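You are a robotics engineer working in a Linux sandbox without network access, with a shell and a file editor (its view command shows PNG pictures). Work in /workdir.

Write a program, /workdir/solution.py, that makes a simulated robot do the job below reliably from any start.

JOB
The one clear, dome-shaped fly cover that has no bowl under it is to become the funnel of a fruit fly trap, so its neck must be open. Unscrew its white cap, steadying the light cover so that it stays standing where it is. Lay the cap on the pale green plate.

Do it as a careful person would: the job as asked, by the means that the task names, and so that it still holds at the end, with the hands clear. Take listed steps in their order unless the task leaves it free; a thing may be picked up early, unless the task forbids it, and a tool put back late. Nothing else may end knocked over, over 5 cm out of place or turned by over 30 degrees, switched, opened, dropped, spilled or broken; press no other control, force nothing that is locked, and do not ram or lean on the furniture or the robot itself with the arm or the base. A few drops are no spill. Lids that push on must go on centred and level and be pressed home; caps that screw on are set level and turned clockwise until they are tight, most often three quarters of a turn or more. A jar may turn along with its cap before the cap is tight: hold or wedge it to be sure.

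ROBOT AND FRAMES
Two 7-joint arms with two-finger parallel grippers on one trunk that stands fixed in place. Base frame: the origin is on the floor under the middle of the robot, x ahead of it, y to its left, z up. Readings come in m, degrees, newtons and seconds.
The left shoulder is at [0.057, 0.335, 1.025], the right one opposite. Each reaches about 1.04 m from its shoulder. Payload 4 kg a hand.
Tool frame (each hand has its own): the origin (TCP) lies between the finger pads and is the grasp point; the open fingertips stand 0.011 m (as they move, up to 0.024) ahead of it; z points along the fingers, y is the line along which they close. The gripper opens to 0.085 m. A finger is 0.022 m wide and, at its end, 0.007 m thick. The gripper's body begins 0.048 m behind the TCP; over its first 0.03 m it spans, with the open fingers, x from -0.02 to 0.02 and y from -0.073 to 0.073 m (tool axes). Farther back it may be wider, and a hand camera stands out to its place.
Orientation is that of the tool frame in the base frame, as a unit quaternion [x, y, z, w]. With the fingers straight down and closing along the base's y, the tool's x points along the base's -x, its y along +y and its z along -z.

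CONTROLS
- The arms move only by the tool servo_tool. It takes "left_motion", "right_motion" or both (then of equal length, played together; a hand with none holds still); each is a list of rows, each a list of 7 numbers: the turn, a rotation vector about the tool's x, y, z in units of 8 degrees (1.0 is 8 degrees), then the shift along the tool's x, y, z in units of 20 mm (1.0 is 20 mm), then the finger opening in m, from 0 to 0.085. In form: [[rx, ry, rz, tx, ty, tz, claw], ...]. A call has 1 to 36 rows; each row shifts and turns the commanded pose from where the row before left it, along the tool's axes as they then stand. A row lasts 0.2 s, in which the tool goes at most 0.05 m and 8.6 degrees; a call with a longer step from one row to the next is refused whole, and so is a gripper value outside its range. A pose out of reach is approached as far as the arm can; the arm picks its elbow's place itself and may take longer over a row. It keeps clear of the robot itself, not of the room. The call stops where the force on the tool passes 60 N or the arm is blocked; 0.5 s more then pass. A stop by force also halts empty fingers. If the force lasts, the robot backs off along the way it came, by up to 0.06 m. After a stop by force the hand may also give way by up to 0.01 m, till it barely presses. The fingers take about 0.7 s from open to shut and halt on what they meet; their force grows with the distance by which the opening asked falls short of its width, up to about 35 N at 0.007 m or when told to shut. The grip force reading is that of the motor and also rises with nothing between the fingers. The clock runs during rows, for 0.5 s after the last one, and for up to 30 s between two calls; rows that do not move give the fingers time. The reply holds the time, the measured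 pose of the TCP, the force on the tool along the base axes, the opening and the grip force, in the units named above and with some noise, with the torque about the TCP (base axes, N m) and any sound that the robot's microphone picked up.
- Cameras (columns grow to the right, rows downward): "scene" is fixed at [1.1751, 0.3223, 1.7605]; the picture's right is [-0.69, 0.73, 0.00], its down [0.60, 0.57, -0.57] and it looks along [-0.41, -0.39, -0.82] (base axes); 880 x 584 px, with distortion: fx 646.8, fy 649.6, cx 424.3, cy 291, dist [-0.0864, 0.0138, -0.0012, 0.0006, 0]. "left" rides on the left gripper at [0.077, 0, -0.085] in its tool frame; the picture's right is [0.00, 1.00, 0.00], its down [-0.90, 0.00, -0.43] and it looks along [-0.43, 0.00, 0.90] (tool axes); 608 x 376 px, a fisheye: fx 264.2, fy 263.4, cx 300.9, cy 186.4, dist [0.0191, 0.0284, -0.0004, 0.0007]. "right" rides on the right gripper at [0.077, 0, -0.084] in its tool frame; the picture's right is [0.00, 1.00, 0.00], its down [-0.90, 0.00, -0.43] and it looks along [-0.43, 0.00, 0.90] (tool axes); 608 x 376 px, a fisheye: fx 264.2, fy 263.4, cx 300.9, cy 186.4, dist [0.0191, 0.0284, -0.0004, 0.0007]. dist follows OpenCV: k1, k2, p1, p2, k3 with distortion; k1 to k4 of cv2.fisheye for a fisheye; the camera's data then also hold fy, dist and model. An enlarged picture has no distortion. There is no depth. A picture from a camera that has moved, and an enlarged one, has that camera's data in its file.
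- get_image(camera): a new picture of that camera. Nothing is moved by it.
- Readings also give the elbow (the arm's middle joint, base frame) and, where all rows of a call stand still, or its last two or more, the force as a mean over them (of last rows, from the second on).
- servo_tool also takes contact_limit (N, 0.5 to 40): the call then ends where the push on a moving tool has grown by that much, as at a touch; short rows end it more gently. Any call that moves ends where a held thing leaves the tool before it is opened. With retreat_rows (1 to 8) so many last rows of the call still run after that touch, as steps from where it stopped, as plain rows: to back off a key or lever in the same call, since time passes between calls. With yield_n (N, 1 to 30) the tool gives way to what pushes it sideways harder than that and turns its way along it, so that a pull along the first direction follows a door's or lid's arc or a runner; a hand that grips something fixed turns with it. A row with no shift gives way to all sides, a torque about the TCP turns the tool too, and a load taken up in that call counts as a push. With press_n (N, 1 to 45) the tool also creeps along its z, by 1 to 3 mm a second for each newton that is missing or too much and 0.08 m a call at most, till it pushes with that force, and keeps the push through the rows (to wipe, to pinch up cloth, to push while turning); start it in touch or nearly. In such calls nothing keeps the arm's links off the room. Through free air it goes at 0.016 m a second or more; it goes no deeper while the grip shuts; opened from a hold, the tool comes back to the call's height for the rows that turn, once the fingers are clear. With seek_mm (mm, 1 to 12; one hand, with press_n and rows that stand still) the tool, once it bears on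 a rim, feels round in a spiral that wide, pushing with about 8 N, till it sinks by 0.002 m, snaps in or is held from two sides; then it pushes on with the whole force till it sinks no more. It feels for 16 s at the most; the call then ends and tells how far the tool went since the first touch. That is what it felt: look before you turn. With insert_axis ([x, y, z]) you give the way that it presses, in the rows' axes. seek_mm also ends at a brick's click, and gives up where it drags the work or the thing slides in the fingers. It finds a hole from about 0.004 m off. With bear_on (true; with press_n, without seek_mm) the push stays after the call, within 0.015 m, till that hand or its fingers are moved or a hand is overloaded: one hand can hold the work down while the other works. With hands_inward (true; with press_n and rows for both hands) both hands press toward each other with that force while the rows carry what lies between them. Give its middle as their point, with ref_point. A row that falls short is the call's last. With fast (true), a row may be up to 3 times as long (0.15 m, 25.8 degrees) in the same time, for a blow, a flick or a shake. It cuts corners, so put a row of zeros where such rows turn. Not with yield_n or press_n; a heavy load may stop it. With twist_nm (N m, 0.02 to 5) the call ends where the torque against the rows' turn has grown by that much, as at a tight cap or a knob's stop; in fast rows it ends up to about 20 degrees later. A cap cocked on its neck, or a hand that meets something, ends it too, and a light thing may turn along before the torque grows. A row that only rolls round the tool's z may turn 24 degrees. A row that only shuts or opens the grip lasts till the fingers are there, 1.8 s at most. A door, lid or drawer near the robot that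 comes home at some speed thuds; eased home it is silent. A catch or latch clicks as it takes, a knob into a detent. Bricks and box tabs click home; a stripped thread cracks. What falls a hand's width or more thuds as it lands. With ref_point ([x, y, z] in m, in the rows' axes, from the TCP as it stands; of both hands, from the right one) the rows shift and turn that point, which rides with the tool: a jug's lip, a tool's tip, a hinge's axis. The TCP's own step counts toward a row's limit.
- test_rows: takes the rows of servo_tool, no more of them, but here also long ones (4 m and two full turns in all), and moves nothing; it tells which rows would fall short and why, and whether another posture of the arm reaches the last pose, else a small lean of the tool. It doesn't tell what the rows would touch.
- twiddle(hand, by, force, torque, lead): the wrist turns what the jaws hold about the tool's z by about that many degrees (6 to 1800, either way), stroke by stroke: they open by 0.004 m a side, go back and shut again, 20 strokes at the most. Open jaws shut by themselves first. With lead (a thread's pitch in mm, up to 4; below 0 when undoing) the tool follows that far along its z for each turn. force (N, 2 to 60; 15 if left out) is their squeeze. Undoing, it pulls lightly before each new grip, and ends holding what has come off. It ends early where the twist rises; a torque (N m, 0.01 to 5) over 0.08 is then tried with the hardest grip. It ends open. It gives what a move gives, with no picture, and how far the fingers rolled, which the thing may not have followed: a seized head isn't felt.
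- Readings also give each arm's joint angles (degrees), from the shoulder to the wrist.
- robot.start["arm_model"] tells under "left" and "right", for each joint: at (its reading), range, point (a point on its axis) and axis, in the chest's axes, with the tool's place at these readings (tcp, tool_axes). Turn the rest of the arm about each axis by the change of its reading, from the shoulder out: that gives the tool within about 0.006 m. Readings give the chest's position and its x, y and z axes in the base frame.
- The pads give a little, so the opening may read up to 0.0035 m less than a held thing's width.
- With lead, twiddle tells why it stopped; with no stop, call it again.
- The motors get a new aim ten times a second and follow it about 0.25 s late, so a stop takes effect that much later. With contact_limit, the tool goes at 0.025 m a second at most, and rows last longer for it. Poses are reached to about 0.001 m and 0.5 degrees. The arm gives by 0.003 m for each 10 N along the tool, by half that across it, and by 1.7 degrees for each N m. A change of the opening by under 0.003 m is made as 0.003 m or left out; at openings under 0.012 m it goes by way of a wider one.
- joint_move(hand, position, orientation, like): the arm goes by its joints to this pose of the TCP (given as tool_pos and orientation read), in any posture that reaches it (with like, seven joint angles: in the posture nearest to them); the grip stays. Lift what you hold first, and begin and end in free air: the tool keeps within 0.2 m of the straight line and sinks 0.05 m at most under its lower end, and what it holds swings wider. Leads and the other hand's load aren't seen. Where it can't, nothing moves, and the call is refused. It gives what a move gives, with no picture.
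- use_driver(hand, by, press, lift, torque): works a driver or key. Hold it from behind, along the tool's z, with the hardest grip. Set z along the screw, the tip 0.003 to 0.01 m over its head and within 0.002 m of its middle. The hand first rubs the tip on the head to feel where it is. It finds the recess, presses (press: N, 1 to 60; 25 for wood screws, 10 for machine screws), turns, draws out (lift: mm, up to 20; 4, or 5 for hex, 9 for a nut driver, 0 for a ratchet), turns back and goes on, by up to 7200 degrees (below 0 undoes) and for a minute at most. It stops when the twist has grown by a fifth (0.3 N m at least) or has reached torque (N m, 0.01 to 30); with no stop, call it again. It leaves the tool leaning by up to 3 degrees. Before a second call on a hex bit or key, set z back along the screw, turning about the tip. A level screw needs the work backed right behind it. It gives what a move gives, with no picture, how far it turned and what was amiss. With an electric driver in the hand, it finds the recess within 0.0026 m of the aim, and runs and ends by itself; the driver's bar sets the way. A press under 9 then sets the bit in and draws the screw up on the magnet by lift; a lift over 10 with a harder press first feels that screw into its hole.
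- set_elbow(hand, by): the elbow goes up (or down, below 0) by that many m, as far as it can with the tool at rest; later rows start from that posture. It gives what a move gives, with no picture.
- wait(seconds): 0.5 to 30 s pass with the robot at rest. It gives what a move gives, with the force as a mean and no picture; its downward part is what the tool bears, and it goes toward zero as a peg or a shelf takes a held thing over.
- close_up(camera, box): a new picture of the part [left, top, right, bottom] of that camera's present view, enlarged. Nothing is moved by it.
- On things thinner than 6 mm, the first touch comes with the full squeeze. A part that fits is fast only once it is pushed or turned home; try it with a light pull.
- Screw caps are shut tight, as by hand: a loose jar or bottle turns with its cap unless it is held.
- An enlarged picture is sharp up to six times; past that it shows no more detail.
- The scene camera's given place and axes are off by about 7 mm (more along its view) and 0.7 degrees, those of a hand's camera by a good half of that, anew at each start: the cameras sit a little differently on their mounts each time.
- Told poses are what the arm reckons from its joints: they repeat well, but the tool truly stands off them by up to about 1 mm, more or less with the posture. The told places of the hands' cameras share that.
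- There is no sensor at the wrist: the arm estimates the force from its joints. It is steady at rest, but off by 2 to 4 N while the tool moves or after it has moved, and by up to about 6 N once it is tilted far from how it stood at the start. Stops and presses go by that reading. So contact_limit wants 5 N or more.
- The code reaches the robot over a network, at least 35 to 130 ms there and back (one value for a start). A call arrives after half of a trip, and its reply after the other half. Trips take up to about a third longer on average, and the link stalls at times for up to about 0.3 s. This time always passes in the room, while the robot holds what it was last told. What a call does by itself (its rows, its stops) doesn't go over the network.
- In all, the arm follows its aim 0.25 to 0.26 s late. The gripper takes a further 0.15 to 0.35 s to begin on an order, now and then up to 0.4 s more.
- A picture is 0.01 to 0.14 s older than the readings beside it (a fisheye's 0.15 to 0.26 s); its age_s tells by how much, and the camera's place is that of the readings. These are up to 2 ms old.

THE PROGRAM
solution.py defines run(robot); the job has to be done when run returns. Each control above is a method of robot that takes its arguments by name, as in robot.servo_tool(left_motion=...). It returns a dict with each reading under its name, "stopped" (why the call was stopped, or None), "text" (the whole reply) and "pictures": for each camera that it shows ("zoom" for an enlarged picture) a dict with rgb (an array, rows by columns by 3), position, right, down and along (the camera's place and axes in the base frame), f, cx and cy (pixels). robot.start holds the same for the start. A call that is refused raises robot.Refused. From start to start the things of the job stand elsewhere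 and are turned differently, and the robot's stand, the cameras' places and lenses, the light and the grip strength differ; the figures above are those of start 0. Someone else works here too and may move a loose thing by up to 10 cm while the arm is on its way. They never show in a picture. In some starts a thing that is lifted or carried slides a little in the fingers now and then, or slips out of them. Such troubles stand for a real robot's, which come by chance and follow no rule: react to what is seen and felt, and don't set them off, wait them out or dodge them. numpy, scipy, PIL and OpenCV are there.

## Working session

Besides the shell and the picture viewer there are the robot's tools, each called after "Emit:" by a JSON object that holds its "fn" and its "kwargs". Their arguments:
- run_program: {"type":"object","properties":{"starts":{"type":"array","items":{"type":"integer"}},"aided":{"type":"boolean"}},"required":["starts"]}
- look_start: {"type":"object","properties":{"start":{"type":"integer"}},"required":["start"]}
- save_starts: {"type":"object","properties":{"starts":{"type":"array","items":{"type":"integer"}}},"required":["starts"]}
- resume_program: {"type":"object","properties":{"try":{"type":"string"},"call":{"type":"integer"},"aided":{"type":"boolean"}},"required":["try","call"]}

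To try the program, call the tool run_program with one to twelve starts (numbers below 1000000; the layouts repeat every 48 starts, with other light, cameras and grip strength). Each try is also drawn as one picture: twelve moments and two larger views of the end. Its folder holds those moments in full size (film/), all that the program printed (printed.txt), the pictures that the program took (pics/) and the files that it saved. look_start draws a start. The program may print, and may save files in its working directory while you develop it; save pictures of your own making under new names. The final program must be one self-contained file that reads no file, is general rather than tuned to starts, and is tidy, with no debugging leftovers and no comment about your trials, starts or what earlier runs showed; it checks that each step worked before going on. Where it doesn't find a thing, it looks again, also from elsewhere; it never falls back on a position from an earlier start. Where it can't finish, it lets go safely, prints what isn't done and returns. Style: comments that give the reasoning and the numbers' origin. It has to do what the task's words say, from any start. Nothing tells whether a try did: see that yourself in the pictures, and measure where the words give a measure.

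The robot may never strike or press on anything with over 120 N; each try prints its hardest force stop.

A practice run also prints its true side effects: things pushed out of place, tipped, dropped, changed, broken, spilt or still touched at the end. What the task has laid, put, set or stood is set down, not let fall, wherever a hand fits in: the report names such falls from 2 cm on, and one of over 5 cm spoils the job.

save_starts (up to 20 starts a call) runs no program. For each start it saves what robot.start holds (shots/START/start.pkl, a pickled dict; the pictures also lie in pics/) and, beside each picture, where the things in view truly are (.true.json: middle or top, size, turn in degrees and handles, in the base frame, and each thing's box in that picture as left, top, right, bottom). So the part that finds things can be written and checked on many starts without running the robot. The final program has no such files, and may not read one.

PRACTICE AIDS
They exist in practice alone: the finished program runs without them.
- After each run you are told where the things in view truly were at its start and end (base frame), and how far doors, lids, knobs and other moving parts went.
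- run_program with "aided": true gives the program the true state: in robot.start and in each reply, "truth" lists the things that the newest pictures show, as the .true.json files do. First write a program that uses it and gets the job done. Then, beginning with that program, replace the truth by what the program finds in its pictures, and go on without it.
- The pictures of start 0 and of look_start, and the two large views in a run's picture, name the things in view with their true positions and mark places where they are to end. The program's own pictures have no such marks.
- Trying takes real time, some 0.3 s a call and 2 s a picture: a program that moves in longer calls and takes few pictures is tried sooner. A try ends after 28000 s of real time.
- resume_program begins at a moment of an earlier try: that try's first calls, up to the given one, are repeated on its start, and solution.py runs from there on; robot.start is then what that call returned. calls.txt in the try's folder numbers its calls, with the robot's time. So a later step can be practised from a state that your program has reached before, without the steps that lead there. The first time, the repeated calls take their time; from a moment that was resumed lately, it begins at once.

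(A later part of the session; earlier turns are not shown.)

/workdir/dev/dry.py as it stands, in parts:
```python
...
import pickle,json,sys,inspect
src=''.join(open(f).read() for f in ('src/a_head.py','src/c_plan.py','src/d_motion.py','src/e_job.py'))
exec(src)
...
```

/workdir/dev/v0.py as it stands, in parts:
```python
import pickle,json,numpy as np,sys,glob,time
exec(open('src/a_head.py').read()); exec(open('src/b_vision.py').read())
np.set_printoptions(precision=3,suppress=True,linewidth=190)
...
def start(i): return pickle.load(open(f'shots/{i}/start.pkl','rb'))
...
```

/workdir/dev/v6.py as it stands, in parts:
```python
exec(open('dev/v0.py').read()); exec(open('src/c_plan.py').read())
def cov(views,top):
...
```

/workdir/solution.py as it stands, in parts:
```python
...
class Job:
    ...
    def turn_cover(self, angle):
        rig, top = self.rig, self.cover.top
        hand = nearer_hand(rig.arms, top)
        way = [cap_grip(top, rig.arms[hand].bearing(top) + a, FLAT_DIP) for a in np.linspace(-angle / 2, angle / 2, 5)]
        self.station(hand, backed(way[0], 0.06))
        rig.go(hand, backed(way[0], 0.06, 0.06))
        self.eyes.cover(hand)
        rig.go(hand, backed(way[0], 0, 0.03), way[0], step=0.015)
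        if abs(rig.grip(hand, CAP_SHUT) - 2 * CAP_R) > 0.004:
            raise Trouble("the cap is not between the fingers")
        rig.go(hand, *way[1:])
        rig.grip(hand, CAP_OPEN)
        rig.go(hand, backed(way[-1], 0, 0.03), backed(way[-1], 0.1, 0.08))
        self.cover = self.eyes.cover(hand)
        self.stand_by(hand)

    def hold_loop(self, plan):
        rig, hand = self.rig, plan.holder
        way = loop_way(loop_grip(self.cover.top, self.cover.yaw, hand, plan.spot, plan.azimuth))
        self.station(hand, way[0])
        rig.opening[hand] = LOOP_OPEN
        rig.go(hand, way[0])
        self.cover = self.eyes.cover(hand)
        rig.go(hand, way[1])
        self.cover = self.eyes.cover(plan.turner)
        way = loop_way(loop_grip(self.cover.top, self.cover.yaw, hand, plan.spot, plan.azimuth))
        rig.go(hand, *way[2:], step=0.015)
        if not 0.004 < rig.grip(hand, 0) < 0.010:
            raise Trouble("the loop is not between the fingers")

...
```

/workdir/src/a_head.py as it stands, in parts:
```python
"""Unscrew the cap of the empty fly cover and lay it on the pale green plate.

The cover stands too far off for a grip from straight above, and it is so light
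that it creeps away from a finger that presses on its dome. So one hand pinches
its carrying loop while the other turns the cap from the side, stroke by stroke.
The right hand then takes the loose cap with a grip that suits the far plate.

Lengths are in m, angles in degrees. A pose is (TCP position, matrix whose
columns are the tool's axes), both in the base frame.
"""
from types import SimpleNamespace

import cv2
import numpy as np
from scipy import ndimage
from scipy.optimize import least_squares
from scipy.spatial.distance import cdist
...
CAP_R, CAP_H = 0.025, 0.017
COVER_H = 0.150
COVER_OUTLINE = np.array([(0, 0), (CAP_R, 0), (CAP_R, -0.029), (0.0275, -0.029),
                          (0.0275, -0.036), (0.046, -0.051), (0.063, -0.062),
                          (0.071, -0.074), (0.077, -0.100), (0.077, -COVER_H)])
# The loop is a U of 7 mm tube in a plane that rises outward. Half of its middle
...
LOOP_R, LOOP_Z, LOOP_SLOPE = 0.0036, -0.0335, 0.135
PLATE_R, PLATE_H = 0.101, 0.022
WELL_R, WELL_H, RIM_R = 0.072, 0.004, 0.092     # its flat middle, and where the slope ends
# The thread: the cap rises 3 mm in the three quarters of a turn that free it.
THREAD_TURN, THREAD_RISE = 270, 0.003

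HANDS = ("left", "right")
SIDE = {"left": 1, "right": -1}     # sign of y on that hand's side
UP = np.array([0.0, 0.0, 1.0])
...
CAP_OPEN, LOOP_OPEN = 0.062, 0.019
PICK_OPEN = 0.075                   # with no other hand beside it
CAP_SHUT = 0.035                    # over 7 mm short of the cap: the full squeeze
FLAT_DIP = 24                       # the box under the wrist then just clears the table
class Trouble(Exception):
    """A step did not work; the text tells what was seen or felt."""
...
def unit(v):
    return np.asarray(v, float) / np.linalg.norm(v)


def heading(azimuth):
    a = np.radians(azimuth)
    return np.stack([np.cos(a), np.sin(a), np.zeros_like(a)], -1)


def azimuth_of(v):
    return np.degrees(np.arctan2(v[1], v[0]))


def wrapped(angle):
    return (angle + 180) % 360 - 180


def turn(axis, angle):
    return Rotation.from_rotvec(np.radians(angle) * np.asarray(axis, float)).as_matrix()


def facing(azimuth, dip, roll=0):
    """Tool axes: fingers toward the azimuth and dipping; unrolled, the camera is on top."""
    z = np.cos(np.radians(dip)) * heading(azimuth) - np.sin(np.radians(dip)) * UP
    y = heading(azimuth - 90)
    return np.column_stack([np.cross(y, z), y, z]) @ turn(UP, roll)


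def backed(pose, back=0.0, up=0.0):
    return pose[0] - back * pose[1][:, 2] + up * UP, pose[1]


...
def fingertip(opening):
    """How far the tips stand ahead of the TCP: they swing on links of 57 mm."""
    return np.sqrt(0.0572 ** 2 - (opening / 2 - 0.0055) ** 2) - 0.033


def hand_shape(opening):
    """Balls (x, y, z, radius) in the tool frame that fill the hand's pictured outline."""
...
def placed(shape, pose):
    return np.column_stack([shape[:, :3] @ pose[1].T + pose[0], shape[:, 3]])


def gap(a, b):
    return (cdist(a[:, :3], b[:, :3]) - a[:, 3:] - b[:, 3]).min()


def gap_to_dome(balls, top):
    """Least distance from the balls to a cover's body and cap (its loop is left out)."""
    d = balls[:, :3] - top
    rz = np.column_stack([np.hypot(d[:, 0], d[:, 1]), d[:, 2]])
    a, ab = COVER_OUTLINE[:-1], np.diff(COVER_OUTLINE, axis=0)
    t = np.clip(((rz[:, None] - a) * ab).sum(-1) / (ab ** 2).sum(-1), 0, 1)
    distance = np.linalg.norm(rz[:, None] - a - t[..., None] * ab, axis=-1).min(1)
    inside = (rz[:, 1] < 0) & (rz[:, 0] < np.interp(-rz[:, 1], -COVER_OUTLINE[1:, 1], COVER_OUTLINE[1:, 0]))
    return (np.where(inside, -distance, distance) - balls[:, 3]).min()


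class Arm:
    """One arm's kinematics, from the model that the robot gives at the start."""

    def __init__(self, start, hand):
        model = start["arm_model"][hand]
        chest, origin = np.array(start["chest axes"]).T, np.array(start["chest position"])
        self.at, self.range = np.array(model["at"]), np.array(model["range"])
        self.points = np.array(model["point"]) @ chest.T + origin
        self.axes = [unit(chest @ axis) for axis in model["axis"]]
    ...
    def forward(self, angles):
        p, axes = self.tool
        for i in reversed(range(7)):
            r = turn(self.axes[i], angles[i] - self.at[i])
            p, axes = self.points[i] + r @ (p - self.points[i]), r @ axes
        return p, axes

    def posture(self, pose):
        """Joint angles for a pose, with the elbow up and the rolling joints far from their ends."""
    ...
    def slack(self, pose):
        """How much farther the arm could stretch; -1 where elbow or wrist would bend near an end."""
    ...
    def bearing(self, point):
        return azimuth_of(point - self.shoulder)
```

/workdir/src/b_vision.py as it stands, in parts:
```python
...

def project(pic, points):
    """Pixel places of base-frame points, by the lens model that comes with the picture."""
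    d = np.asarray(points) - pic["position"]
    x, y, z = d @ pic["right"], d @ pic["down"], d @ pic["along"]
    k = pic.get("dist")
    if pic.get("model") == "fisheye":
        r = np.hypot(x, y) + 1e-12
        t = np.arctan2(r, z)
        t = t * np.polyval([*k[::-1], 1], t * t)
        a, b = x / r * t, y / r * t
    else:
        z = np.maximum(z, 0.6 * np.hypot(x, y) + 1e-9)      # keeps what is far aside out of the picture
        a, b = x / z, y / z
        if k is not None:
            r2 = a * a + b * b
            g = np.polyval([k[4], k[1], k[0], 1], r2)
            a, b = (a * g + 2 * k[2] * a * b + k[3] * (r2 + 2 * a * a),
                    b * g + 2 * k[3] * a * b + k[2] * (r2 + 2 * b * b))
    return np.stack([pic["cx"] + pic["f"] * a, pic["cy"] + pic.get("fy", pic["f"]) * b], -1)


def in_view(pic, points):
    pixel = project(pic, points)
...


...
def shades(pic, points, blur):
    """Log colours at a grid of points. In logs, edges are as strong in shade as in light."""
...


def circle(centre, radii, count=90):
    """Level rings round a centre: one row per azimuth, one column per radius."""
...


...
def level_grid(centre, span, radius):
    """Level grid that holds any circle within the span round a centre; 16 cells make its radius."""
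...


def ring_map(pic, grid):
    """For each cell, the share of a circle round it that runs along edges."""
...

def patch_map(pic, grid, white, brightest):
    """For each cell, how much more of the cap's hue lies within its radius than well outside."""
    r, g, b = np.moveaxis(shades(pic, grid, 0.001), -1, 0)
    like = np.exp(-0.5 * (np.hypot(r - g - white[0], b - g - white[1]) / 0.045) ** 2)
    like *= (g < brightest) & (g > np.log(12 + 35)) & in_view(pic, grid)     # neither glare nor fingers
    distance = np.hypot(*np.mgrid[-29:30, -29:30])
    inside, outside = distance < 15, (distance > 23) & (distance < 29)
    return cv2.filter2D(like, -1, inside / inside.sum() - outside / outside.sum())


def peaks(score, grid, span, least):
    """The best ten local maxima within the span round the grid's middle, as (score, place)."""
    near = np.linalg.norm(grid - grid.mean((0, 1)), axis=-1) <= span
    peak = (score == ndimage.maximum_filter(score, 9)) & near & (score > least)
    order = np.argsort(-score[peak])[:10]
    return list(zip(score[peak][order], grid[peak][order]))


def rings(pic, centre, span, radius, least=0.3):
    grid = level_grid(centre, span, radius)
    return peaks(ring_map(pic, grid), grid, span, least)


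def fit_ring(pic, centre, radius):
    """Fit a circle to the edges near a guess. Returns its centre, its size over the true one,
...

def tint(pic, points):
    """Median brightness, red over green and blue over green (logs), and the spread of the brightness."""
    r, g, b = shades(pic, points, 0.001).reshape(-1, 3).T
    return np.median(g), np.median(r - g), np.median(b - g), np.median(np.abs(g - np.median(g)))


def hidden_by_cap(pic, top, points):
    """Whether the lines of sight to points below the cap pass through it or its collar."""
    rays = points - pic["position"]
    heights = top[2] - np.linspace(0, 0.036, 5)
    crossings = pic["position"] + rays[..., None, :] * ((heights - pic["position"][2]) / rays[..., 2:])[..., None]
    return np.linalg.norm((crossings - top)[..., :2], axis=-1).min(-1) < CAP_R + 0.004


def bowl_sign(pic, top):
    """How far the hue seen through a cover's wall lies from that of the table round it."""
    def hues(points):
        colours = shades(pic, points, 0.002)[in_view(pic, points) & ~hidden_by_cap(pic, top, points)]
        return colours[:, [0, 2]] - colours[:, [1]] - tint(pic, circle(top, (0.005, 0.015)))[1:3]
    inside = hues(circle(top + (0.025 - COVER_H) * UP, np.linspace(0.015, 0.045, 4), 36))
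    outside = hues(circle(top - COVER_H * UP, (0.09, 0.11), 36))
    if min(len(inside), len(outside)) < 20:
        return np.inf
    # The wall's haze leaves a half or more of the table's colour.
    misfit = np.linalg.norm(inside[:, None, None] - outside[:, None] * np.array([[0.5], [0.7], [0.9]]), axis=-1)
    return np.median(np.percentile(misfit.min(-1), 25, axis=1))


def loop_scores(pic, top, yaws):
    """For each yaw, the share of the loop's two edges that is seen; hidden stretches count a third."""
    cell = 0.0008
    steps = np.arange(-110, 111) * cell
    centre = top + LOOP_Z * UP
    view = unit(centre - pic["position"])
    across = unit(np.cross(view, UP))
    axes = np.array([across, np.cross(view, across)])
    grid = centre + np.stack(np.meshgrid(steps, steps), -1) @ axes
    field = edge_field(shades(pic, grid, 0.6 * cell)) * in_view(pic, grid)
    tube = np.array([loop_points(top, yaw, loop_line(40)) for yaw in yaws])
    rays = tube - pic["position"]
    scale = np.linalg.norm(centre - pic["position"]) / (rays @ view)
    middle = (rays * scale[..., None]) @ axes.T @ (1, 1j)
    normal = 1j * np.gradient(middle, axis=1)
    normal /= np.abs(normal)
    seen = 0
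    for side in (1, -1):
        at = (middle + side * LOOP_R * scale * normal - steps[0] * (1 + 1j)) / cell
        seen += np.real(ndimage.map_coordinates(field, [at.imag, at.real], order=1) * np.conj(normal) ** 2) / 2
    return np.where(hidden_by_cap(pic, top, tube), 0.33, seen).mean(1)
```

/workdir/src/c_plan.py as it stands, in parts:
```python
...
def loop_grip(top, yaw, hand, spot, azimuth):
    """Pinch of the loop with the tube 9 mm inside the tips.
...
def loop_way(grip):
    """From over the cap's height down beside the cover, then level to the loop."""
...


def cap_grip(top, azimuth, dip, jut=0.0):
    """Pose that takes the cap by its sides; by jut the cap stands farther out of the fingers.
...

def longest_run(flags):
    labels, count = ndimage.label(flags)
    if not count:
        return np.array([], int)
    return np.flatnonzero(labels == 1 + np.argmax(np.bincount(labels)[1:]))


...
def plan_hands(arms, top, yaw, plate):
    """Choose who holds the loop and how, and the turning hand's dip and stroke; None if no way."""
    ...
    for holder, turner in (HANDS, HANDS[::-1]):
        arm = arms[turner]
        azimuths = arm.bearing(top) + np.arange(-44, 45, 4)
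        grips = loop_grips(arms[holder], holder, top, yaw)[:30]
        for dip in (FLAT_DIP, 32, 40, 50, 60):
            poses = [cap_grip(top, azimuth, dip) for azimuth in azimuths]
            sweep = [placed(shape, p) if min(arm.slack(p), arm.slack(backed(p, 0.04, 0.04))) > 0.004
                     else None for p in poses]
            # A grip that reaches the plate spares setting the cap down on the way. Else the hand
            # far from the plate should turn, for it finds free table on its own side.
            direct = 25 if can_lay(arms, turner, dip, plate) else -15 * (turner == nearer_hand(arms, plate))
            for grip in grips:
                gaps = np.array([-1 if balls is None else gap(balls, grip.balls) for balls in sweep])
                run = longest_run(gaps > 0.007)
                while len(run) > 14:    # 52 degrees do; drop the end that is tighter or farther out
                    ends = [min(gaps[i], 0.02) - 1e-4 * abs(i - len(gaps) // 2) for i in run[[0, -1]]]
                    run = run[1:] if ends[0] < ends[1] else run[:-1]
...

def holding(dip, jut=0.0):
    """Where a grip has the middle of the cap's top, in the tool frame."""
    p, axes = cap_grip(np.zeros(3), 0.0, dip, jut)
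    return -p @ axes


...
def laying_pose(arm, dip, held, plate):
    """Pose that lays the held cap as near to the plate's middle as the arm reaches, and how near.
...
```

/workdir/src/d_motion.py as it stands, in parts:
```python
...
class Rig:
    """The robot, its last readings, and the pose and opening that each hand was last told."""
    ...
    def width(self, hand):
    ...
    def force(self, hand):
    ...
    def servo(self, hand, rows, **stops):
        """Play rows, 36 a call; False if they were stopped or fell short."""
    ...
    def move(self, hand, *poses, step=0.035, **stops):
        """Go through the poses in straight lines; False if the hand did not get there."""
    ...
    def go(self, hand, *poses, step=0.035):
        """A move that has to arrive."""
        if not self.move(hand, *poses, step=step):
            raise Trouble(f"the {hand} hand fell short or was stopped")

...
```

```bash
cd /workdir && cp -r src src_aided && python - <<'EOF'
s=open('src/a_head.py').read()
s='''"""Unscrew the cap of the empty fly cover and lay it on the pale green plate.

The cover stands too far off for a grip from straight above, and it is so light
that it creeps away from a finger that presses on its dome. So one hand pinches
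its carrying loop while the other turns the cap from the side, stroke by stroke,
and lifts it off. Where that grip doesn't reach the plate, the cap is put on the
table and taken up again with a flatter one.

The work goes in rounds. Each begins with a look at how things stand and ends
with the hands clear, so a cover that was moved or a cap that slipped only costs
one more round, and the last round is the check of the result.

Lengths are in m, angles in degrees. A pose is (TCP position, matrix whose
columns are the tool's axes), both in the base frame.
"""
'''+s[s.index('from types import'):]
s=s.replace('''COVER_H = 0.150
''','''COLLAR_R, COLLAR_Z = 0.0215, -0.021     # the white ring that shows once the cap is off
COVER_R, COVER_H = 0.077, 0.150
''').replace("(0.077, -0.100), (0.077, -COVER_H)])","(COVER_R, -0.100), (COVER_R, -COVER_H)])")
s=s.replace('''HANDS = ("left", "right")
''','''USUAL_TABLE = 0.75      # a dining table's height: the level searched till it has been measured

HANDS = ("left", "right")
CAMERAS = ("scene", *HANDS)
''').replace('''THREAD_TURN, THREAD_RISE = 270, 0.003

''','''THREAD_TURN, THREAD_RISE = 270, 0.003
''')
s=s.replace('''def wrapped(angle):
    return (angle + 180) % 360 - 180
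''','''def level_distance(a, b):
    return np.linalg.norm((a - b)[..., :2], axis=-1)


def at_height(point, z):
    return np.r_[point[:2], z]
''')
s=s.replace('''    d = balls[:, :3] - top
    rz = np.column_stack([np.hypot(d[:, 0], d[:, 1]), d[:, 2]])
''','''    rz = np.column_stack([level_distance(balls[:, :3], top), balls[:, 2] - top[2]])
''')
s=s.replace('''class Arm:''','''def gap_to_column(balls, top):
    """The same for the upright cylinder that holds a cover with its loop, however that is turned."""
    outside = np.maximum([level_distance(balls[:, :3], top) - COVER_R, balls[:, 2] - top[2]], 0)
    return (np.hypot(*outside) - balls[:, 3]).min()


def plate_surface(distance):
    """Height of the plate's top over the table, at a distance from its middle."""
    return np.interp(distance, (WELL_R, RIM_R, PLATE_R + 0.005, PLATE_R + 0.02), (WELL_H, PLATE_H, PLATE_H, 0))


def gap_to_plate(balls, plate):
    """Least height of the balls over the plate and the table round it."""
    return (balls[:, 2] - balls[:, 3] - plate[2] - plate_surface(level_distance(balls[:, :3], plate))).min()


class Arm:''')
open('src/a_head.py','w').write(s)

s=open('src/c_plan.py').read()
s=s[:s.index('def holding(')]
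s=s.replace('''def longest_run(''','''def cap_way(grip):
    """Down past the cap, with a halt where the camera sees all of its top between the fingers."""
    return [backed(grip, 0.05, 0.06), backed(grip, 0.01, 0.03), grip]


def within_reach(arm, pose):
    """The pose, shifted level along its fingers' azimuth by the least that brings it in reach."""
    ahead = heading(azimuth_of(pose[1][:, 2]))
    for shift in sorted(np.arange(-0.2, 0.21, 0.01), key=abs):
        if arm.slack((pose[0] + shift * ahead, pose[1])) > 0.006:
            return pose[0] + shift * ahead, pose[1]
    return pose


def nearer_hand(arms, point):
    return min(HANDS, key=lambda hand: np.linalg.norm(arms[hand].shoulder - point))


def longest_run(''')
s+='''def laying_pose(arm, dip, jut, plate, swing=0):
    """Pose that lays the held cap as near to the plate's middle as the arm reaches, and how near.

    It keeps 2 cm short of the middle, so that the box under the wrist stays outside the rim.
    Up on the rim there is room to flatten the hand, which gains 7 mm of reach.
    """
    azimuth, shape = arm.bearing(plate) + swing, hand_shape(2 * CAP_R)
    p, axes = cap_grip(CAP_H * UP, 0.0, dip, jut)
    foot = -p @ axes        # the middle of the cap's underside, in the tool frame
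    for off in np.arange(0.02, PLATE_R - 0.004, 0.002):
        tilt = np.interp(off, (WELL_R - CAP_R, WELL_R), (0, 8))
        rest = plate_surface(min(off + CAP_R, PLATE_R)) + CAP_R * np.sin(np.radians(tilt))
        axes = facing(azimuth, dip - tilt)
        pose = plate - off * heading(azimuth) + rest * UP - axes @ foot, axes
        pose = backed(pose, up=max(0, 0.001 - gap_to_plate(placed(shape, pose), plate)))
        if arm.slack(pose) > 0.001:
            return pose, off
    return None, np.inf


def laying_place(arm, dip, jut, plate, top):
    """A laying pose that is swung aside till the wrist clears the cover."""
    for swing in sorted(range(-50, 51, 10), key=abs):
        pose = laying_pose(arm, dip, jut, plate, swing)[0]
        if pose and gap_to_column(placed(hand_shape(PICK_OPEN), pose), top) > 0.015:
            return pose
    raise Trouble("the plate is out of reach")


def jut_for(arm, dip, plate):
    """Only a plate at the very end of the reach is worth a grip with the pads' ends."""
    return float(np.clip(laying_pose(arm, dip, 0, plate)[1] - (PLATE_R - CAP_R), 0, 0.009))


def can_lay(arms, hand, dip, plate):
    """Whether this grip gets the cap into the plate's well, or is the best that there is."""
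    off = laying_pose(arms[hand], dip, 0, plate)[1]
    return off < WELL_R - CAP_R - 0.01 or (hand == nearer_hand(arms, plate) and dip == FLAT_DIP)


def carrying_way(arm, start, goal, top):
    """To 4 cm over the goal. It keeps that low, but is 4 cm over the cover while it is near it."""
    shape, twist = hand_shape(2 * CAP_R), Rotation.from_matrix(goal[1] @ start[1].T).as_rotvec(degrees=True)

    def passing(share, z):
        p = at_height(start[0] + share * (goal[0] - start[0]), z)
        return within_reach(arm, (p, turn(twist, share) @ start[1]))

    shares = np.linspace(0, 1, int(level_distance(start[0], goal[0]) / 0.03) + 2)
    low = [passing(share, goal[0][2] + 0.04) for share in shares]
    near = ndimage.binary_dilation([gap_to_column(placed(shape, pose), top) < 0.014 for pose in low])
    return [passing(share, top[2] + 0.04) if high else pose
            for share, pose, high in zip(shares, low, near)] + low[-1:]


def nudging_way(arm, plate, cap, top):
    """Poses in which the shut fingertips pass 4 mm over the rim and push the cap off it into the well."""
    toward, axes = unit(at_height(plate - cap, 0)), facing(arm.bearing(cap), 18)
    corner = at_height(cap, plate[2] + PLATE_H + 0.004) + 0.011 * axes[:, 0] - fingertip(0) * axes[:, 2]
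    end = level_distance(plate, cap) - WELL_R + 0.005
    way = [(corner + along * toward, axes) for along in np.arange(-CAP_R - 0.02, end, 0.003)]
    if arm.slack(way[0]) < 0.005 or gap_to_column(placed(hand_shape(PICK_OPEN), way[0]), top) < 0.02:
        raise Trouble("there is no room to push the cap off the plate's rim")
    return [pose for pose in way if arm.slack(pose) > 0.0005]


def table_grip(arm, cap, dip, top, plate, jut=0.0, other=None):
    """Grip on a cap on the table, swung aside till it clears cover, plate and other hand; or None."""
    shape = hand_shape(PICK_OPEN)
    for swing in sorted(range(-60, 61, 10), key=abs):
        grip = cap_grip(cap, arm.bearing(cap) + swing, dip, jut)
        way = cap_way(grip) + [backed(grip, 0.05, 0.12), backed(grip, 0, 0.18)]
        balls = np.vstack([placed(shape, pose) for pose in way])
        if (min(arm.slack(pose) for pose in way) > 0.004 and gap_to_column(balls, top) > 0.015
                and gap_to_plate(balls, plate) > -0.002 and (other is None or gap(balls, other) > 0.02)):
            return grip
    return None


def plan_pick(arms, cap, top, plate):
    """Hand and dip that take the cap off the table: the flattest grip of the hand nearer the plate first."""
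    for hand in sorted(HANDS, key=lambda hand: hand != nearer_hand(arms, plate)):
        for dip in (FLAT_DIP, 40, 60, 80):
            if table_grip(arms[hand], cap, dip, top, plate):
                return hand, dip
    raise Trouble("no hand gets at the cap where it lies")


def resting_spots(arms, giver, dip, start, top, plate, other=None):
    """Places beside the cover where the giver can leave the cap and a flat grip can take it.

    Gives (place, the giver's pose). The line through cover and plate runs along the
    table, so places near it come first.
    """
    along, shape = azimuth_of(top - plate), hand_shape(2 * CAP_R)
    for aside in (0, 180, -15, 15, 165, 195, -30, 30, 150, 210, -50, 50):
        for distance in (0.15, 0.18, 0.22):
            spot = at_height(top + distance * heading(along + aside), plate[2] + CAP_H)
            leave = table_grip(arms[giver], spot, dip, top, plate, other=other)
            if (leave and level_distance(spot, plate) > PLATE_R + 0.08
                    and table_grip(arms[nearer_hand(arms, plate)], spot, FLAT_DIP, top, plate)
                    and (other is None or all(gap(placed(shape, pose), other) > 0.007
                                              for pose in carrying_way(arms[giver], start, leave, top)))):
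                yield spot, leave


'''
open('src/c_plan.py','w').write(s)

s=open('src/d_motion.py').read()
s=s[:s.index('    def go(')]+'''    def go(self, hand, *poses, **how):
        """A move that has to arrive."""
        if not self.move(hand, *poses, **how):
            raise Trouble(f"the {hand} hand fell short or was stopped")

    def feel(self, hand, *poses):
        """A slow move toward things, which ends at a push well over the force reading's error of 4 N."""
        self.go(hand, *poses, step=0.015, contact_limit=10)

    def grip(self, hand, opening):
        """Drive the fingers to an opening."""
        self.opening[hand] = opening
        self.servo(hand, [[0, 0, 0, 0, 0, 0, opening]])

    def holds(self, hand, radius):
        """Whether the shut fingers have halted on a thing of that radius; the pads give up to 3.5 mm."""
        return self.opening[hand] in (0, CAP_SHUT) and abs(self.width(hand) - 2 * radius) < 0.004

    def settle(self, hand):
        """Let a free hand come to rest, and count its next move from where it then is."""
        self.now.update(self.robot.wait(seconds=0.5))
        self.told[hand] = self.pose(hand)

    def swing(self, hand, pose, angles=None, halvings=2):
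        """Go by the joints, through free air, into a posture that leaves every joint room."""
        arm = self.arms[hand]
        angles = arm.posture(pose) if angles is None else angles
        try:
            self.now.update(self.robot.joint_move(
                hand=hand, position=pose[0].tolist(), like=angles.tolist(),
                orientation=Rotation.from_matrix(pose[1]).as_quat().tolist()))
        except self.robot.Refused:
            if not halvings:
                raise
            # A way that bulges too far as a whole goes in two halves, which meet on the straight line.
            halfway = (angles + self.now[hand + "_joint angles"]) / 2
            via = (pose[0] + self.pose(hand)[0]) / 2, arm.forward(halfway)[1]
            self.swing(hand, within_reach(arm, via), halfway, halvings - 1)
            self.swing(hand, pose, angles, halvings - 1)
        self.told[hand] = self.pose(hand)
        if self.now["stopped"]:
            raise Trouble(f"the {hand} arm was stopped")


'''
open('src/d_motion.py','w').write(s)

s=open('src/b_vision.py').read()
s=s.replace('''        z = np.maximum(z, 0.6 * np.hypot(x, y) + 1e-9)      # keeps what is far aside out of the picture
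        a, b = x / z, y / z
        if k is not None:
            r2 = a * a + b * b
            g = np.polyval([k[4], k[1], k[0], 1], r2)
''','''        a, b = x / np.maximum(z, 1e-3), y / np.maximum(z, 1e-3)
        if k is not None:
            r2 = np.minimum(a * a + b * b, 1.5)     # past the corners the polynomial would fold back
            g = np.polyval([k[4], k[1], k[0], 1], r2)
''')
a=s.index('def tint('); b=s.index('def hidden_by_cap(')
s=s[:a]+'''def hues(pic, points):
    """Red and blue over green (logs) at the points, less those of the cap in that camera, and green."""
    r, g, b = np.moveaxis(shades(pic, points, 0.001), -1, 0)
    return r - g - pic["white"][0], b - g - pic["white"][1], g


def is_wood(pic, points):
    """Brown and yellow wood lack as much blue as they have red to spare; carpet, cloth and bowls don't."""
    red, blue, _ = hues(pic, points)
    return (red > 0.05) & (-blue > 0.7 * red) & in_view(pic, points)


'''+s[b:]
a=s.index('def bowl_sign('); b=s.index('def loop_scores(')
s=s[:a]+s[b:]
a=s.index('def patch_map('); b=s.index('def peaks(')
s=s[:a]+'''def patch_map(pic, grid, brightest):
    """For each cell, how much more of the cap's hue lies within its radius than well outside."""
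    red, blue, green = hues(pic, grid)
    like = np.exp(-0.5 * (np.hypot(red, blue) / 0.045) ** 2)        # a third of the step to the plate's hue
    like *= (green > DARK) & (green < brightest) & in_view(pic, grid)
    distance = np.hypot(*np.mgrid[-29:30, -29:30])
    inside, outside = distance < 15, (distance > 23) & (distance < 29)
    return cv2.filter2D(like, -1, inside / inside.sum() - outside / outside.sum())


'''+s[b:]
s=s.replace('''def project(pic''','''DARK = np.log(12 + 35)      # the black fingers stay under 35 of 255, white things over it


def project(pic''')
s=s.replace("np.linalg.norm((crossings - top)[..., :2], axis=-1).min(-1)","level_distance(crossings, top).min(-1)")
s=s.replace("def rings(pic, centre, span, radius, least=0.3):\n    grid = level_grid(centre, span, radius)\n    return peaks(ring_map(pic, grid), grid, span, least)\n\n\n","")
s=s.replace('''def hues(pic''','''def rings(pic, centre, span, radius, least):
    """Level circles of that radius within the span round a centre, best first."""
    grid, found = level_grid(centre, span, radius), []
    for score, guess in peaks(ring_map(pic, grid), grid, span, least):
        place, size, share = fit_ring(pic, guess, radius)
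        if share > 0.65 and abs(size - 1) < 0.12:
            found.append(SimpleNamespace(score=score, place=place, size=size, pic=pic))
    return found


def hues(pic''')
s+='''

def covers_in(pic, top, span, shut):
    """Covers, known by their loop and by the round of their cap or, if not shut, of their collar."""
    radius, z, found = *((CAP_R, 0) if shut else (COLLAR_R, COLLAR_Z)), []
    for cover in rings(pic, top + z * UP, span, radius, 0.5):
        red, blue, green = np.median(hues(pic, circle(cover.place, (0.007, 0.017))), axis=(1, 2))
        if shut and (max(abs(red), abs(blue)) > 0.13 or green < DARK):      # more than a colour cast
            continue
        cover.place, cover.shut = cover.place - z * UP, shut
        cover.white = np.add(pic["white"], (red, blue))
        cover.loop = loop_scores(pic, cover.place, np.arange(360))
        cover.score += cover.loop.max()
        if cover.loop.max() > 0.45:
            found.append(cover)
    return sorted(found, key=lambda cover: -cover.score)


def is_empty(cover):
    """Whether table shows through the cover's wall where a bowl would be."""
    inside = circle(cover.place + (0.03 - COVER_H) * UP, np.linspace(0.01, 0.05, 5))
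    wood = is_wood(dict(cover.pic, white=cover.white), inside)[~hidden_by_cap(cover.pic, cover.place, inside)]
    return len(wood) > 50 and wood.mean() > 0.7


def plates_in(pic, centre, span):
    """Pale green plates; their place is on the table. Hand and glare may hide half of one."""
    found = []
    for plate in rings(pic, centre + PLATE_H * UP, span, PLATE_R, 0.35):
        red, blue, green = hues(pic, circle(plate.place, (0.07, 0.08, 0.09)))
        pale = (red < 0.02) & (blue < -0.06) & (blue > -0.3) & (green > DARK)
        if pale.mean() > 0.35:
            plate.place, plate.score = plate.place - PLATE_H * UP, plate.score + pale.mean()
            plate.brightness = np.median(green[pale])
            found.append(plate)
    return sorted(found, key=lambda plate: -plate.score)


def caps_in(pic, centre, span, brightest=np.inf):
    """Loose caps. Their hue tells them where they lie aslant or upside down and the round is poor."""
    grid, found = level_grid(centre, span, CAP_R), []
    both = ring_map(pic, grid) + patch_map(pic, grid - CAP_H / 2 * UP, brightest)
    for score, guess in peaks(both, grid, span, 0.9):       # either cue alone gives 1 at the most
        place, _, share = fit_ring(pic, guess, CAP_R)
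        found.append(SimpleNamespace(score=score, place=place if share > 0.8 else guess, pic=pic))
    return found


def agreed(finds):
    """The find that the pictures back best, as the nearest camera has it, and the sum of their scores."""
    def backers(find):      # the scene camera's errors come to 4 cm on the table
        near = [other for other in finds if level_distance(other.place, find.place) < 0.045]
        return {id(other.pic): other for other in sorted(near, key=lambda other: other.score)}.values()
    group = max(map(backers, finds), key=lambda group: sum(find.score for find in group), default=[])
    nearest = min(group, key=lambda find: np.linalg.norm(find.pic["position"] - find.place), default=None)
    return nearest, sum(find.score for find in group)


def reposed(pic, position, rotation):
    return dict(pic, position=position, **{axis: rotation @ pic[axis] for axis in ("right", "down", "along")})


class Eyes:
    """Takes pictures, and puts into their data what has been learnt about each camera."""

    def __init__(self, rig):
        self.rig, self.mount = rig, {}
        self.white = dict.fromkeys(CAMERAS, (0.0, 0.0))     # the cap's hue
        self.error = dict.fromkeys(HANDS, np.zeros(6))      # shift and turn on the mount, in tool axes
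        for hand in HANDS:
            (p, axes), pic = rig.pose(hand), rig.robot.start["pictures"][hand]
            self.mount[hand] = reposed(pic, (pic["position"] - p) @ axes, axes.T)

    def picture(self, camera, point=None, radius=0.0):
        """A camera's whole view, or a hand camera's enlargement of a ball round a point."""
        if camera == "scene":
            pic = self.rig.robot.get_image(camera=camera)["pictures"][camera]
            return dict(pic, camera=camera, white=self.white[camera])
        self.rig.settle(camera)     # a picture is a quarter of a second older than its pose
        (p, axes), mount, error = self.rig.pose(camera), self.mount[camera], self.error[camera]
        lens = reposed(mount, p + axes @ mount["position"], axes)
        if point is not None and in_view(lens, point):
            size = np.array(lens["rgb"].shape[1::-1]) - 1
            half = min(lens["f"] * np.arctan(radius / np.linalg.norm(point - lens["position"])), size[1] / 2)
            middle = np.clip(project(lens, point), half, size - half)
            box = np.r_[middle - half, middle + half].astype(int).tolist()
            pic = self.rig.robot.close_up(camera=camera, box=box)["pictures"]["zoom"]
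        else:
            pic = self.rig.robot.get_image(camera=camera)["pictures"][camera]
        pic = reposed(pic, pic["position"] + axes @ error[:3], turn(axes @ error[3:], 1))
        return dict(pic, camera=camera, white=self.white[camera], tool_axes=axes)

    def calibrate(self, sights):
        """Fit the cap's top and both cameras' mounts to sights of it; returns the top.

        A mount's error rolls with the hand and the cap doesn't, which tells them apart.
        Across a line of sight the arm's 1 mm counts, along it the cap's size in the picture.
        """
        spread = np.r_[0.01, np.tile([0.0025] * 3 + [0.25] * 3, 2)]     # of that size, and of the mounts

        def misses(x):
            rows = []
            for sight in sights:
                eye, axes = sight.pic["position"], sight.pic["tool_axes"]
                error = x[4:].reshape(2, 6)[HANDS.index(sight.pic["camera"])] - self.error[sight.pic["camera"]]
                ray = turn(axes @ error[3:], 1) @ (sight.place - eye) * (1 + x[3]) / sight.size
                miss = eye + axes @ error[:3] + ray - x[:3]
                along = miss @ unit(ray)
                rows.append([*(miss - along * unit(ray)) / 0.0008, along / (0.01 * np.linalg.norm(ray))])
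            return np.array(rows)

        fit = least_squares(lambda x: np.r_[misses(x).ravel(), x[3:] / spread],
                            np.r_[sights[0].place, np.zeros(13)], x_scale=np.r_[[0.001] * 3, spread])
        if np.linalg.norm(misses(fit.x)[:, :3], axis=1).max() > 4:
            raise Trouble("the views of the cover don't agree")
        self.error = dict(zip(HANDS, fit.x[4:].reshape(2, 6)))
        return fit.x[:3]


'''
open('src/b_vision.py','w').write(s)
EOF
cat > src/e_job.py <<'EOF'
# ---------------------------------------------------------------- the job

# Where the left hand looks from, as (place, dip); the right one mirrors it. At the first,
# where it also waits, it is ahead of its shoulder and 0.4 m over the table.
LOOKOUTS = (((0.55, 0.33, 1.15), 30), ((0.62, 0.20, 1.22), 45), ((0.66, 0.45, 1.25), 35))
# Near views of the cap as (outward swing, dip, roll): far enough apart to fix it to 1 mm.
NEAR_VIEWS = ((15, 30, 60), (15, 30, -60), (5, 60, 0))
WORKSPACE = np.array([0.7, 0.0]), 0.75      # middle and radius of all that the arms reach
ROUNDS = 12                                 # four do where nothing comes between


class Job:
    def __init__(self, robot):
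        self.rig = Rig(robot)
        self.arms, self.eyes = self.rig.arms, Eyes(self.rig)
        self.table, self.measured = USUAL_TABLE, False
        self.top = self.yaw = self.plate = None     # the top of the shut cap, the loop's azimuth
        self.views = []
        self.holder = self.carrier = None           # hands on the loop and on the loose cap
        self.turned = self.nudges = 0
        self.undone = "the cap is still on the cover"

    def step(self):
        """See how things stand, and do what comes next."""
        self.look_round()
        if self.find_cover().shut:
            self.undone = "the cap is still on the cover"
            self.measure_cover()
            self.look_round()
            self.find_plate()
            self.open_cover()
            return
        self.undone = "the cap is off, but it is not seen on the plate"
        self.find_plate()
        cap = self.cap_on_plate(nearer_hand(self.arms, self.plate))
        if cap is None:
            self.fetch_cap()
            return
        # In the well it lies flat; 7 mm more allow for the picture's error and the well's soft edge.
        limit = PLATE_R - CAP_R if self.nudges else WELL_R - CAP_R + 0.007
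        if level_distance(cap, self.plate) < limit:
            self.undone = None
        else:
            self.undone = "the cap is off, but it lies on the plate's rim"
            self.nudge(cap)

    # -- looking

    def look_round(self, lookout=0):
        for hand in HANDS:
            self.stand_by(hand, lookout)
        # Views from other lookouts add up; the scene camera counts once.
        self.views = [pic for pic in self.views if lookout and pic["camera"] != "scene"]
        self.views += [self.eyes.picture(camera) for camera in CAMERAS]

    def search(self, name, least, *finders):
        """What the pictures agree on with that score, from other lookouts if need be."""
        for lookout in range(len(LOOKOUTS)):
            if lookout:
                self.look_round(lookout)
            best, score = max((agreed([find for pic in self.views for find in finder(pic)]) for finder in finders),
                              key=lambda result: result[1])
            if score >= least:
                return best
        raise Trouble(f"{name} is not in sight")

    def find_cover(self):
        middle, span = WORKSPACE
        if self.turned:     # it is known by now; someone may have moved it by 10 cm
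            middle, span = self.top, 0.15
        middle = at_height(middle, self.table + COVER_H)
        finders = [lambda pic: filter(is_empty, covers_in(pic, middle, span, shut=True))]
        if self.turned:
            finders.append(lambda pic: covers_in(pic, middle, span, shut=False))
        cover = self.search("the empty cover", 1.8, *finders)       # one view gives 1.9 at the most
        self.top = cover.place
        return cover

    def find_plate(self):
        middle, span = WORKSPACE
        self.plate = self.search("the plate", 1.3, lambda pic: plates_in(pic, at_height(middle, self.table), span)).place

    def measure_cover(self):
        """Look at the cap from near with both hands: this gives its place, the loop's and the table's height."""
        rig, sights = self.rig, []
        for hand in HANDS:
            arm, seen = self.arms[hand], []
            for view in (None, *NEAR_VIEWS):
                if view:
                    swing, dip, roll = view
                    axes = facing(arm.bearing(self.top) - swing * SIDE[hand], dip, roll * SIDE[hand])
                    # From 0.19 m the fingers stay over the cap's height, wherever the cover is moved.
                    pose = within_reach(arm, backed((self.top, axes), 0.19))
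                    (rig.swing if view is NEAR_VIEWS[0] else rig.move)(hand, pose)
                seen += covers_in(self.eyes.picture(hand, self.top, 0.12), self.top, 0.05, shut=True)[:1]
            self.stand_by(hand)
            if len(seen) < len(NEAR_VIEWS):
                raise Trouble("the cover is not where it was")
            self.eyes.white[hand] = np.median([sight.white for sight in seen], axis=0)
            sights += seen
        top = self.eyes.calibrate(sights)
        if not self.turned:     # later the cap stands higher
            self.table = top[2] - COVER_H
        self.top = at_height(top, self.table + COVER_H)
        self.yaw = float(np.argmax(ndimage.gaussian_filter1d(sum(sight.loop for sight in sights), 1.5, mode="wrap")))

    def rise(self, more=0.0):
        return THREAD_RISE * min((self.turned + more) / THREAD_TURN, 1) * UP

    def cap_on_cover(self, hand, span):
        """Where a hand's camera has the shut cap's top, if the cap is within the span of its place."""
        top = self.top + self.rise()
        caps = rings(self.eyes.picture(hand, top, 0.06), top, span, CAP_R, 0.5)
        return caps[0].place - self.rise() if caps else None

    def check_cover(self, *hands):
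        """The fingers have 6 mm of play, and a light cover gives way unfelt: so look before each approach."""
        for hand in hands:
            top = self.cap_on_cover(hand, 0.015)
            if top is not None and level_distance(top, self.top) < 0.005:
                return
        raise Trouble("the cover is not where it was")

    def see_plate(self, hand):
        """Find the plate anew from near, in case it has been moved."""
        plates = plates_in(self.eyes.picture(hand, self.plate, 0.22), self.plate, 0.13)
        if not plates:
            raise Trouble("the plate is not where it was")
        self.plate = plates[0].place
        return plates[0]

    def cap_on_plate(self, hand):
        plate = self.see_plate(hand)
        # Glare on the plate has the cap's hue, but is brighter than the cap gets.
        caps = caps_in(plate.pic, self.plate + (WELL_H + CAP_H) * UP, PLATE_R, plate.brightness + 0.15)
        return caps[0].place if caps else None

    def free_spot(self, hand, dip, start, other=None):
        """Pose that leaves the cap on bare table beside the cover, or None."""
        for spot, pose in resting_spots(self.arms, hand, dip, start, self.top, self.plate, other):
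            around = circle(spot - CAP_H * UP, np.linspace(0.01, 0.05, 5))
            if any(is_wood(pic, around).mean() > 0.98 for pic in self.views if pic["camera"] in HANDS):
                return pose
        return None

    # -- coming and going

    def stand_by(self, hand, lookout=0):
        place, dip = LOOKOUTS[lookout]
        pose = np.multiply(place, (1, SIDE[hand], 1)), facing(0.0, dip)
        if np.linalg.norm(self.rig.pose(hand)[0] - pose[0]) > 0.005:
            self.rig.swing(hand, pose)

    def over(self, hand, pose):
        """The pose raised to where a move by the joints, which may sag 5 cm, passes over the cover."""
        p = at_height(pose[0], max(pose[0][2], self.table + COVER_H + 0.13))
        return within_reach(self.arms[hand], (p, pose[1]))

    def come_to(self, hand, pose, opening):
        self.rig.swing(hand, self.over(hand, pose))
        self.rig.opening[hand] = opening
        self.rig.feel(hand, within_reach(self.arms[hand], pose))

    def clear_hands(self):
        """Let go of everything and withdraw; the hand on the loop steadies the cover till last."""
        rig = self.rig
        for hand in sorted(HANDS, key=lambda hand: hand == self.holder):
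            if hand == self.carrier and rig.holds(hand, CAP_R):
                p, axes = rig.told[hand]
                self.set_down(hand, (at_height(p, self.table + CAP_H), axes))
            if rig.told[hand][0][2] < self.table + COVER_H + 0.1:
                rig.grip(hand, LOOP_OPEN if hand == self.holder else max(rig.opening[hand], CAP_OPEN))
                # Fingers leave the loop level, and a cap upward, so as not to scrape the plate.
                up = 0.03 * (hand != self.holder)
                out = within_reach(self.arms[hand], backed(rig.told[hand], 0.05, up))
                rig.move(hand, backed(rig.told[hand], up=up), out, self.over(hand, out), step=0.025)
            self.stand_by(hand)
        self.holder = self.carrier = None

    # -- taking the cap off

    def take_cap(self, hand):
        self.rig.grip(hand, CAP_SHUT)
        if not self.rig.holds(hand, CAP_R):
            raise Trouble("the cap is not between the fingers")

    def open_cover(self):
        plan = plan_hands(self.arms, self.top, self.yaw, self.plate)
        if plan is None:
            self.turn_cover()
            return
        hand, dip = plan.turner, plan.dip
        hold = loop_grip(self.top, self.yaw, plan.holder, plan.spot, plan.azimuth)
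        neck = cap_grip(self.top + 0.03 * UP, (plan.first + plan.last) / 2, dip)
        spare = self.free_spot(hand, dip, neck, placed(hand_shape(2 * LOOP_R), hold))
        direct = can_lay(self.arms, hand, dip, self.plate)
        if not (direct or spare):
            raise Trouble("there is no free place for the cap")
        jut = jut_for(self.arms[hand], dip, self.plate) if direct else 0.0
        self.hold_loop(plan, hold)
        self.unscrew(plan, jut)
        self.undone = "the cap is off, but it is not on the plate"
        self.put_away(hand, dip, jut, spare)

    def turn_cover(self):
        """Where the loop points to no place that a hand reaches, turn the cover on its spot, by its cap."""
        rig, hand = self.rig, nearer_hand(self.arms, self.top)
        for angle in (12, -12, 18, -18, 24, -24, 45, -45, 70, -70):
            if plan_hands(self.arms, self.top, self.yaw + angle, self.plate):
                break
        else:
            raise Trouble("the cover stands where the two hands don't get at it")
        angle = np.sign(angle) * min(abs(angle) + 3, 27)        # 3 degrees go into the give of arm and pads
        middle = self.arms[hand].bearing(self.top)
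        self.reach_round_cap(hand, middle - angle / 2, FLAT_DIP)
        self.take_cap(hand)
        rig.go(hand, *[cap_grip(self.top + self.rise(), middle + share * angle, FLAT_DIP)
                       for share in (-0.25, 0, 0.25, 0.5)])

    def hold_loop(self, plan, hold):
        rig, hand, way = self.rig, plan.holder, loop_way(hold)
        self.holder = hand
        for other in HANDS:
            self.stand_by(other)
        self.come_to(hand, way[0], LOOP_OPEN)
        for poses in (way[1:2], way[2:]):
            self.check_cover(plan.turner, hand)
            rig.feel(hand, *poses)
        rig.grip(hand, 0)
        self.check_hold()

    def check_hold(self):
        if not self.rig.holds(self.holder, LOOP_R):
            raise Trouble("the loop is not between the fingers")

    def reach_round_cap(self, hand, azimuth, dip):
        self.come_to(hand, cap_way(cap_grip(self.top, azimuth, dip))[0], CAP_OPEN)
        top = self.cap_on_cover(hand, 0.012)
        if top is None:
            raise Trouble("the cover is not where it was")
        self.top = top
        self.rig.feel(hand, *cap_way(cap_grip(top + self.rise(), azimuth, dip))[1:])

    def unscrew(self, plan, jut):
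        """Turn the cap counter-clockwise in strokes, round its own axis, till it comes off."""
        rig, hand = self.rig, plan.turner
        azimuth = middle = (plan.first + plan.last) / 2

        def arc(start, end, gripping, out):
            return [cap_grip(self.top + self.rise(gripping * (a - start)), a, plan.dip, out)
                    for a in np.linspace(start, end, int(abs(end - start) / 7) + 2)[1:]]

        self.reach_round_cap(hand, middle, plan.dip)
        goal = max(THREAD_TURN + 40, self.turned)       # 40 degrees for what the pads slip
        limit = goal + 360
        while self.turned < limit:
            last = self.turned + middle - plan.first >= goal
            rig.go(hand, *arc(azimuth, plan.first, False, jut * last))
            self.take_cap(hand)
            azimuth = middle if last else plan.last
            stroke = arc(plan.first, azimuth, True, jut * last)
            self.turned += azimuth - plan.first
            rig.go(hand, *stroke)
            self.check_hold()
            if last:
                if self.lift_off(hand):
                    return
                goal = self.turned + 90
            rig.grip(hand, CAP_OPEN)
            # The twist that frees a tight cap may shift the cover by some mm.
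            top = self.cap_on_cover(hand, 0.008)
            if top is not None:
                self.top = top
        raise Trouble("the cap doesn't come off")

    def lift_off(self, hand):
        """Lift the cap if it is free. One that still threads pulls on the held loop: put that back."""
        rig, seat = self.rig, self.rig.told[hand]

        def pull():
            return (rig.force(self.holder)[2] - rig.force(hand)[2]) / 2

        before = pull()
        for height in (0.007, 0.012, 0.03):
            rig.go(hand, backed(seat, up=height), step=0.003)
            if not rig.holds(hand, CAP_R):
                raise Trouble("the cap has slipped out of the fingers")
            # A loose cap drags on the neck with up to 4 N.
            if pull() - before > 5.5 or not rig.holds(self.holder, LOOP_R):
                rig.go(hand, seat, step=0.003)
                return False
        self.carrier = hand
        return True

    # -- putting the cap down

    def carry(self, hand, goal):
        arrived = self.rig.move(hand, *carrying_way(self.arms[hand], self.rig.told[hand], goal, self.top))
        if not self.rig.holds(hand, CAP_R):
            raise Trouble("the cap has slipped out of the fingers")
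        if not arrived:
            raise Trouble(f"the {hand} hand fell short or was stopped")

    def set_down(self, hand, pose):
        """Lower to a touch, or to 2 mm over the pose: a push on the plate's rim would tip it."""
        self.rig.move(hand, backed(pose, up=0.014), step=0.015, contact_limit=10)
        self.rig.move(hand, backed(pose, up=0.002), step=0.003, contact_limit=6)
        self.rig.grip(hand, PICK_OPEN)
        self.carrier = None

    def bring_over_plate(self, hand, dip, jut):
        """Carry the cap to the plate till a look from there finds the plate under it; returns the pose to lay it."""
        for _ in range(3):
            expected = self.plate
            self.carry(hand, laying_place(self.arms[hand], dip, jut, expected, self.top))
            self.see_plate(hand)
            if level_distance(self.plate, expected) < 0.015:
                return laying_place(self.arms[hand], dip, jut, self.plate, self.top)
        raise Trouble("the plate doesn't stay in its place")

    def put_away(self, hand, dip, jut, spare):
        """Lay the cap on the plate, or on the table for another grip and another look."""
        if can_lay(self.arms, hand, dip, self.plate):
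            try:
                self.set_down(hand, self.bring_over_plate(hand, dip, jut))
                return
            except Trouble as trouble:
                if not (spare and self.rig.holds(hand, CAP_R)):
                    raise
                print(f"The cap goes on the table first: {trouble}.")
        self.carry(hand, spare)
        self.set_down(hand, spare)

    def fetch_cap(self):
        """Take the cap off the table, where it was left or has fallen."""
        rig, middle = self.rig, at_height((self.top + self.plate) / 2, self.table + CAP_H)
        # Two views must agree, for in one the neck or another cover's cap may pass for it.
        cap = self.search("the cap", 2.1, lambda pic: caps_in(pic, middle, 0.55)).place
        hand, dip = plan_pick(self.arms, cap, self.top, self.plate)
        arm = self.arms[hand]
        grip = table_grip(arm, cap, dip, self.top, self.plate)
        direct = can_lay(self.arms, hand, dip, self.plate)
        spare = grip if direct else self.free_spot(hand, dip, grip)
        if spare is None:
            raise Trouble("there is no free place for the cap")
        jut = jut_for(arm, dip, self.plate) if direct else 0.0
        for other in HANDS:
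            self.stand_by(other)
        self.come_to(hand, cap_way(grip)[0], PICK_OPEN)
        caps = caps_in(self.eyes.picture(hand, cap, 0.09), cap, 0.03)
        grip = caps and table_grip(arm, caps[0].place, dip, self.top, self.plate, jut)
        if not grip:
            raise Trouble("the cap is not where it was")
        rig.feel(hand, *cap_way(grip)[1:])
        self.take_cap(hand)
        self.carrier = hand
        self.put_away(hand, dip, jut, spare)

    def nudge(self, cap):
        """The arm doesn't reach into a far plate's well, so the fingertips push the cap down its slope."""
        rig, hand = self.rig, nearer_hand(self.arms, self.plate)
        self.nudges += 1
        self.come_to(hand, backed(nudging_way(self.arms[hand], self.plate, cap, self.top)[0], 0.04, 0.05), PICK_OPEN)
        cap = self.cap_on_plate(hand)
        if cap is None:
            raise Trouble("the cap is not where it was")
        way = nudging_way(self.arms[hand], self.plate, cap, self.top)
        rig.grip(hand, 0)
        rig.feel(hand, way[0])
        rig.move(hand, *way[1:], step=0.005)
        rig.move(hand, backed(way[0], 0.02, 0.01), step=0.02)


def run(robot):
    job = Job(robot)
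    for _ in range(ROUNDS):
        for action in (job.step, job.clear_hands):
            try:
                action()
            except (Trouble, robot.Refused) as trouble:
                print(f"Trouble: {trouble}.")
        if job.undone is None:
            print("Done: the cover stands with its neck open, and its cap lies on the plate.")
            return
    print(f"Not done: {job.undone}.")
EOF
cat > dev/mk.sh <<'EOF'
cat src/a_head.py src/b_vision.py src/c_plan.py src/d_motion.py src/e_job.py "$@" > solution.py
EOF
tail -c 200 src/a_head.py | cat -A | tail -4; sh dev/mk.sh; python -m pyflakes solution.py; python -c "import solution"; wc solution.py
```

```text
    def bearing(self, point):$
        return azimuth_of(point - self.shoulder)$
$
$
 1191  7477 58250 solution.py
python3.13: No module named pyflakes
```

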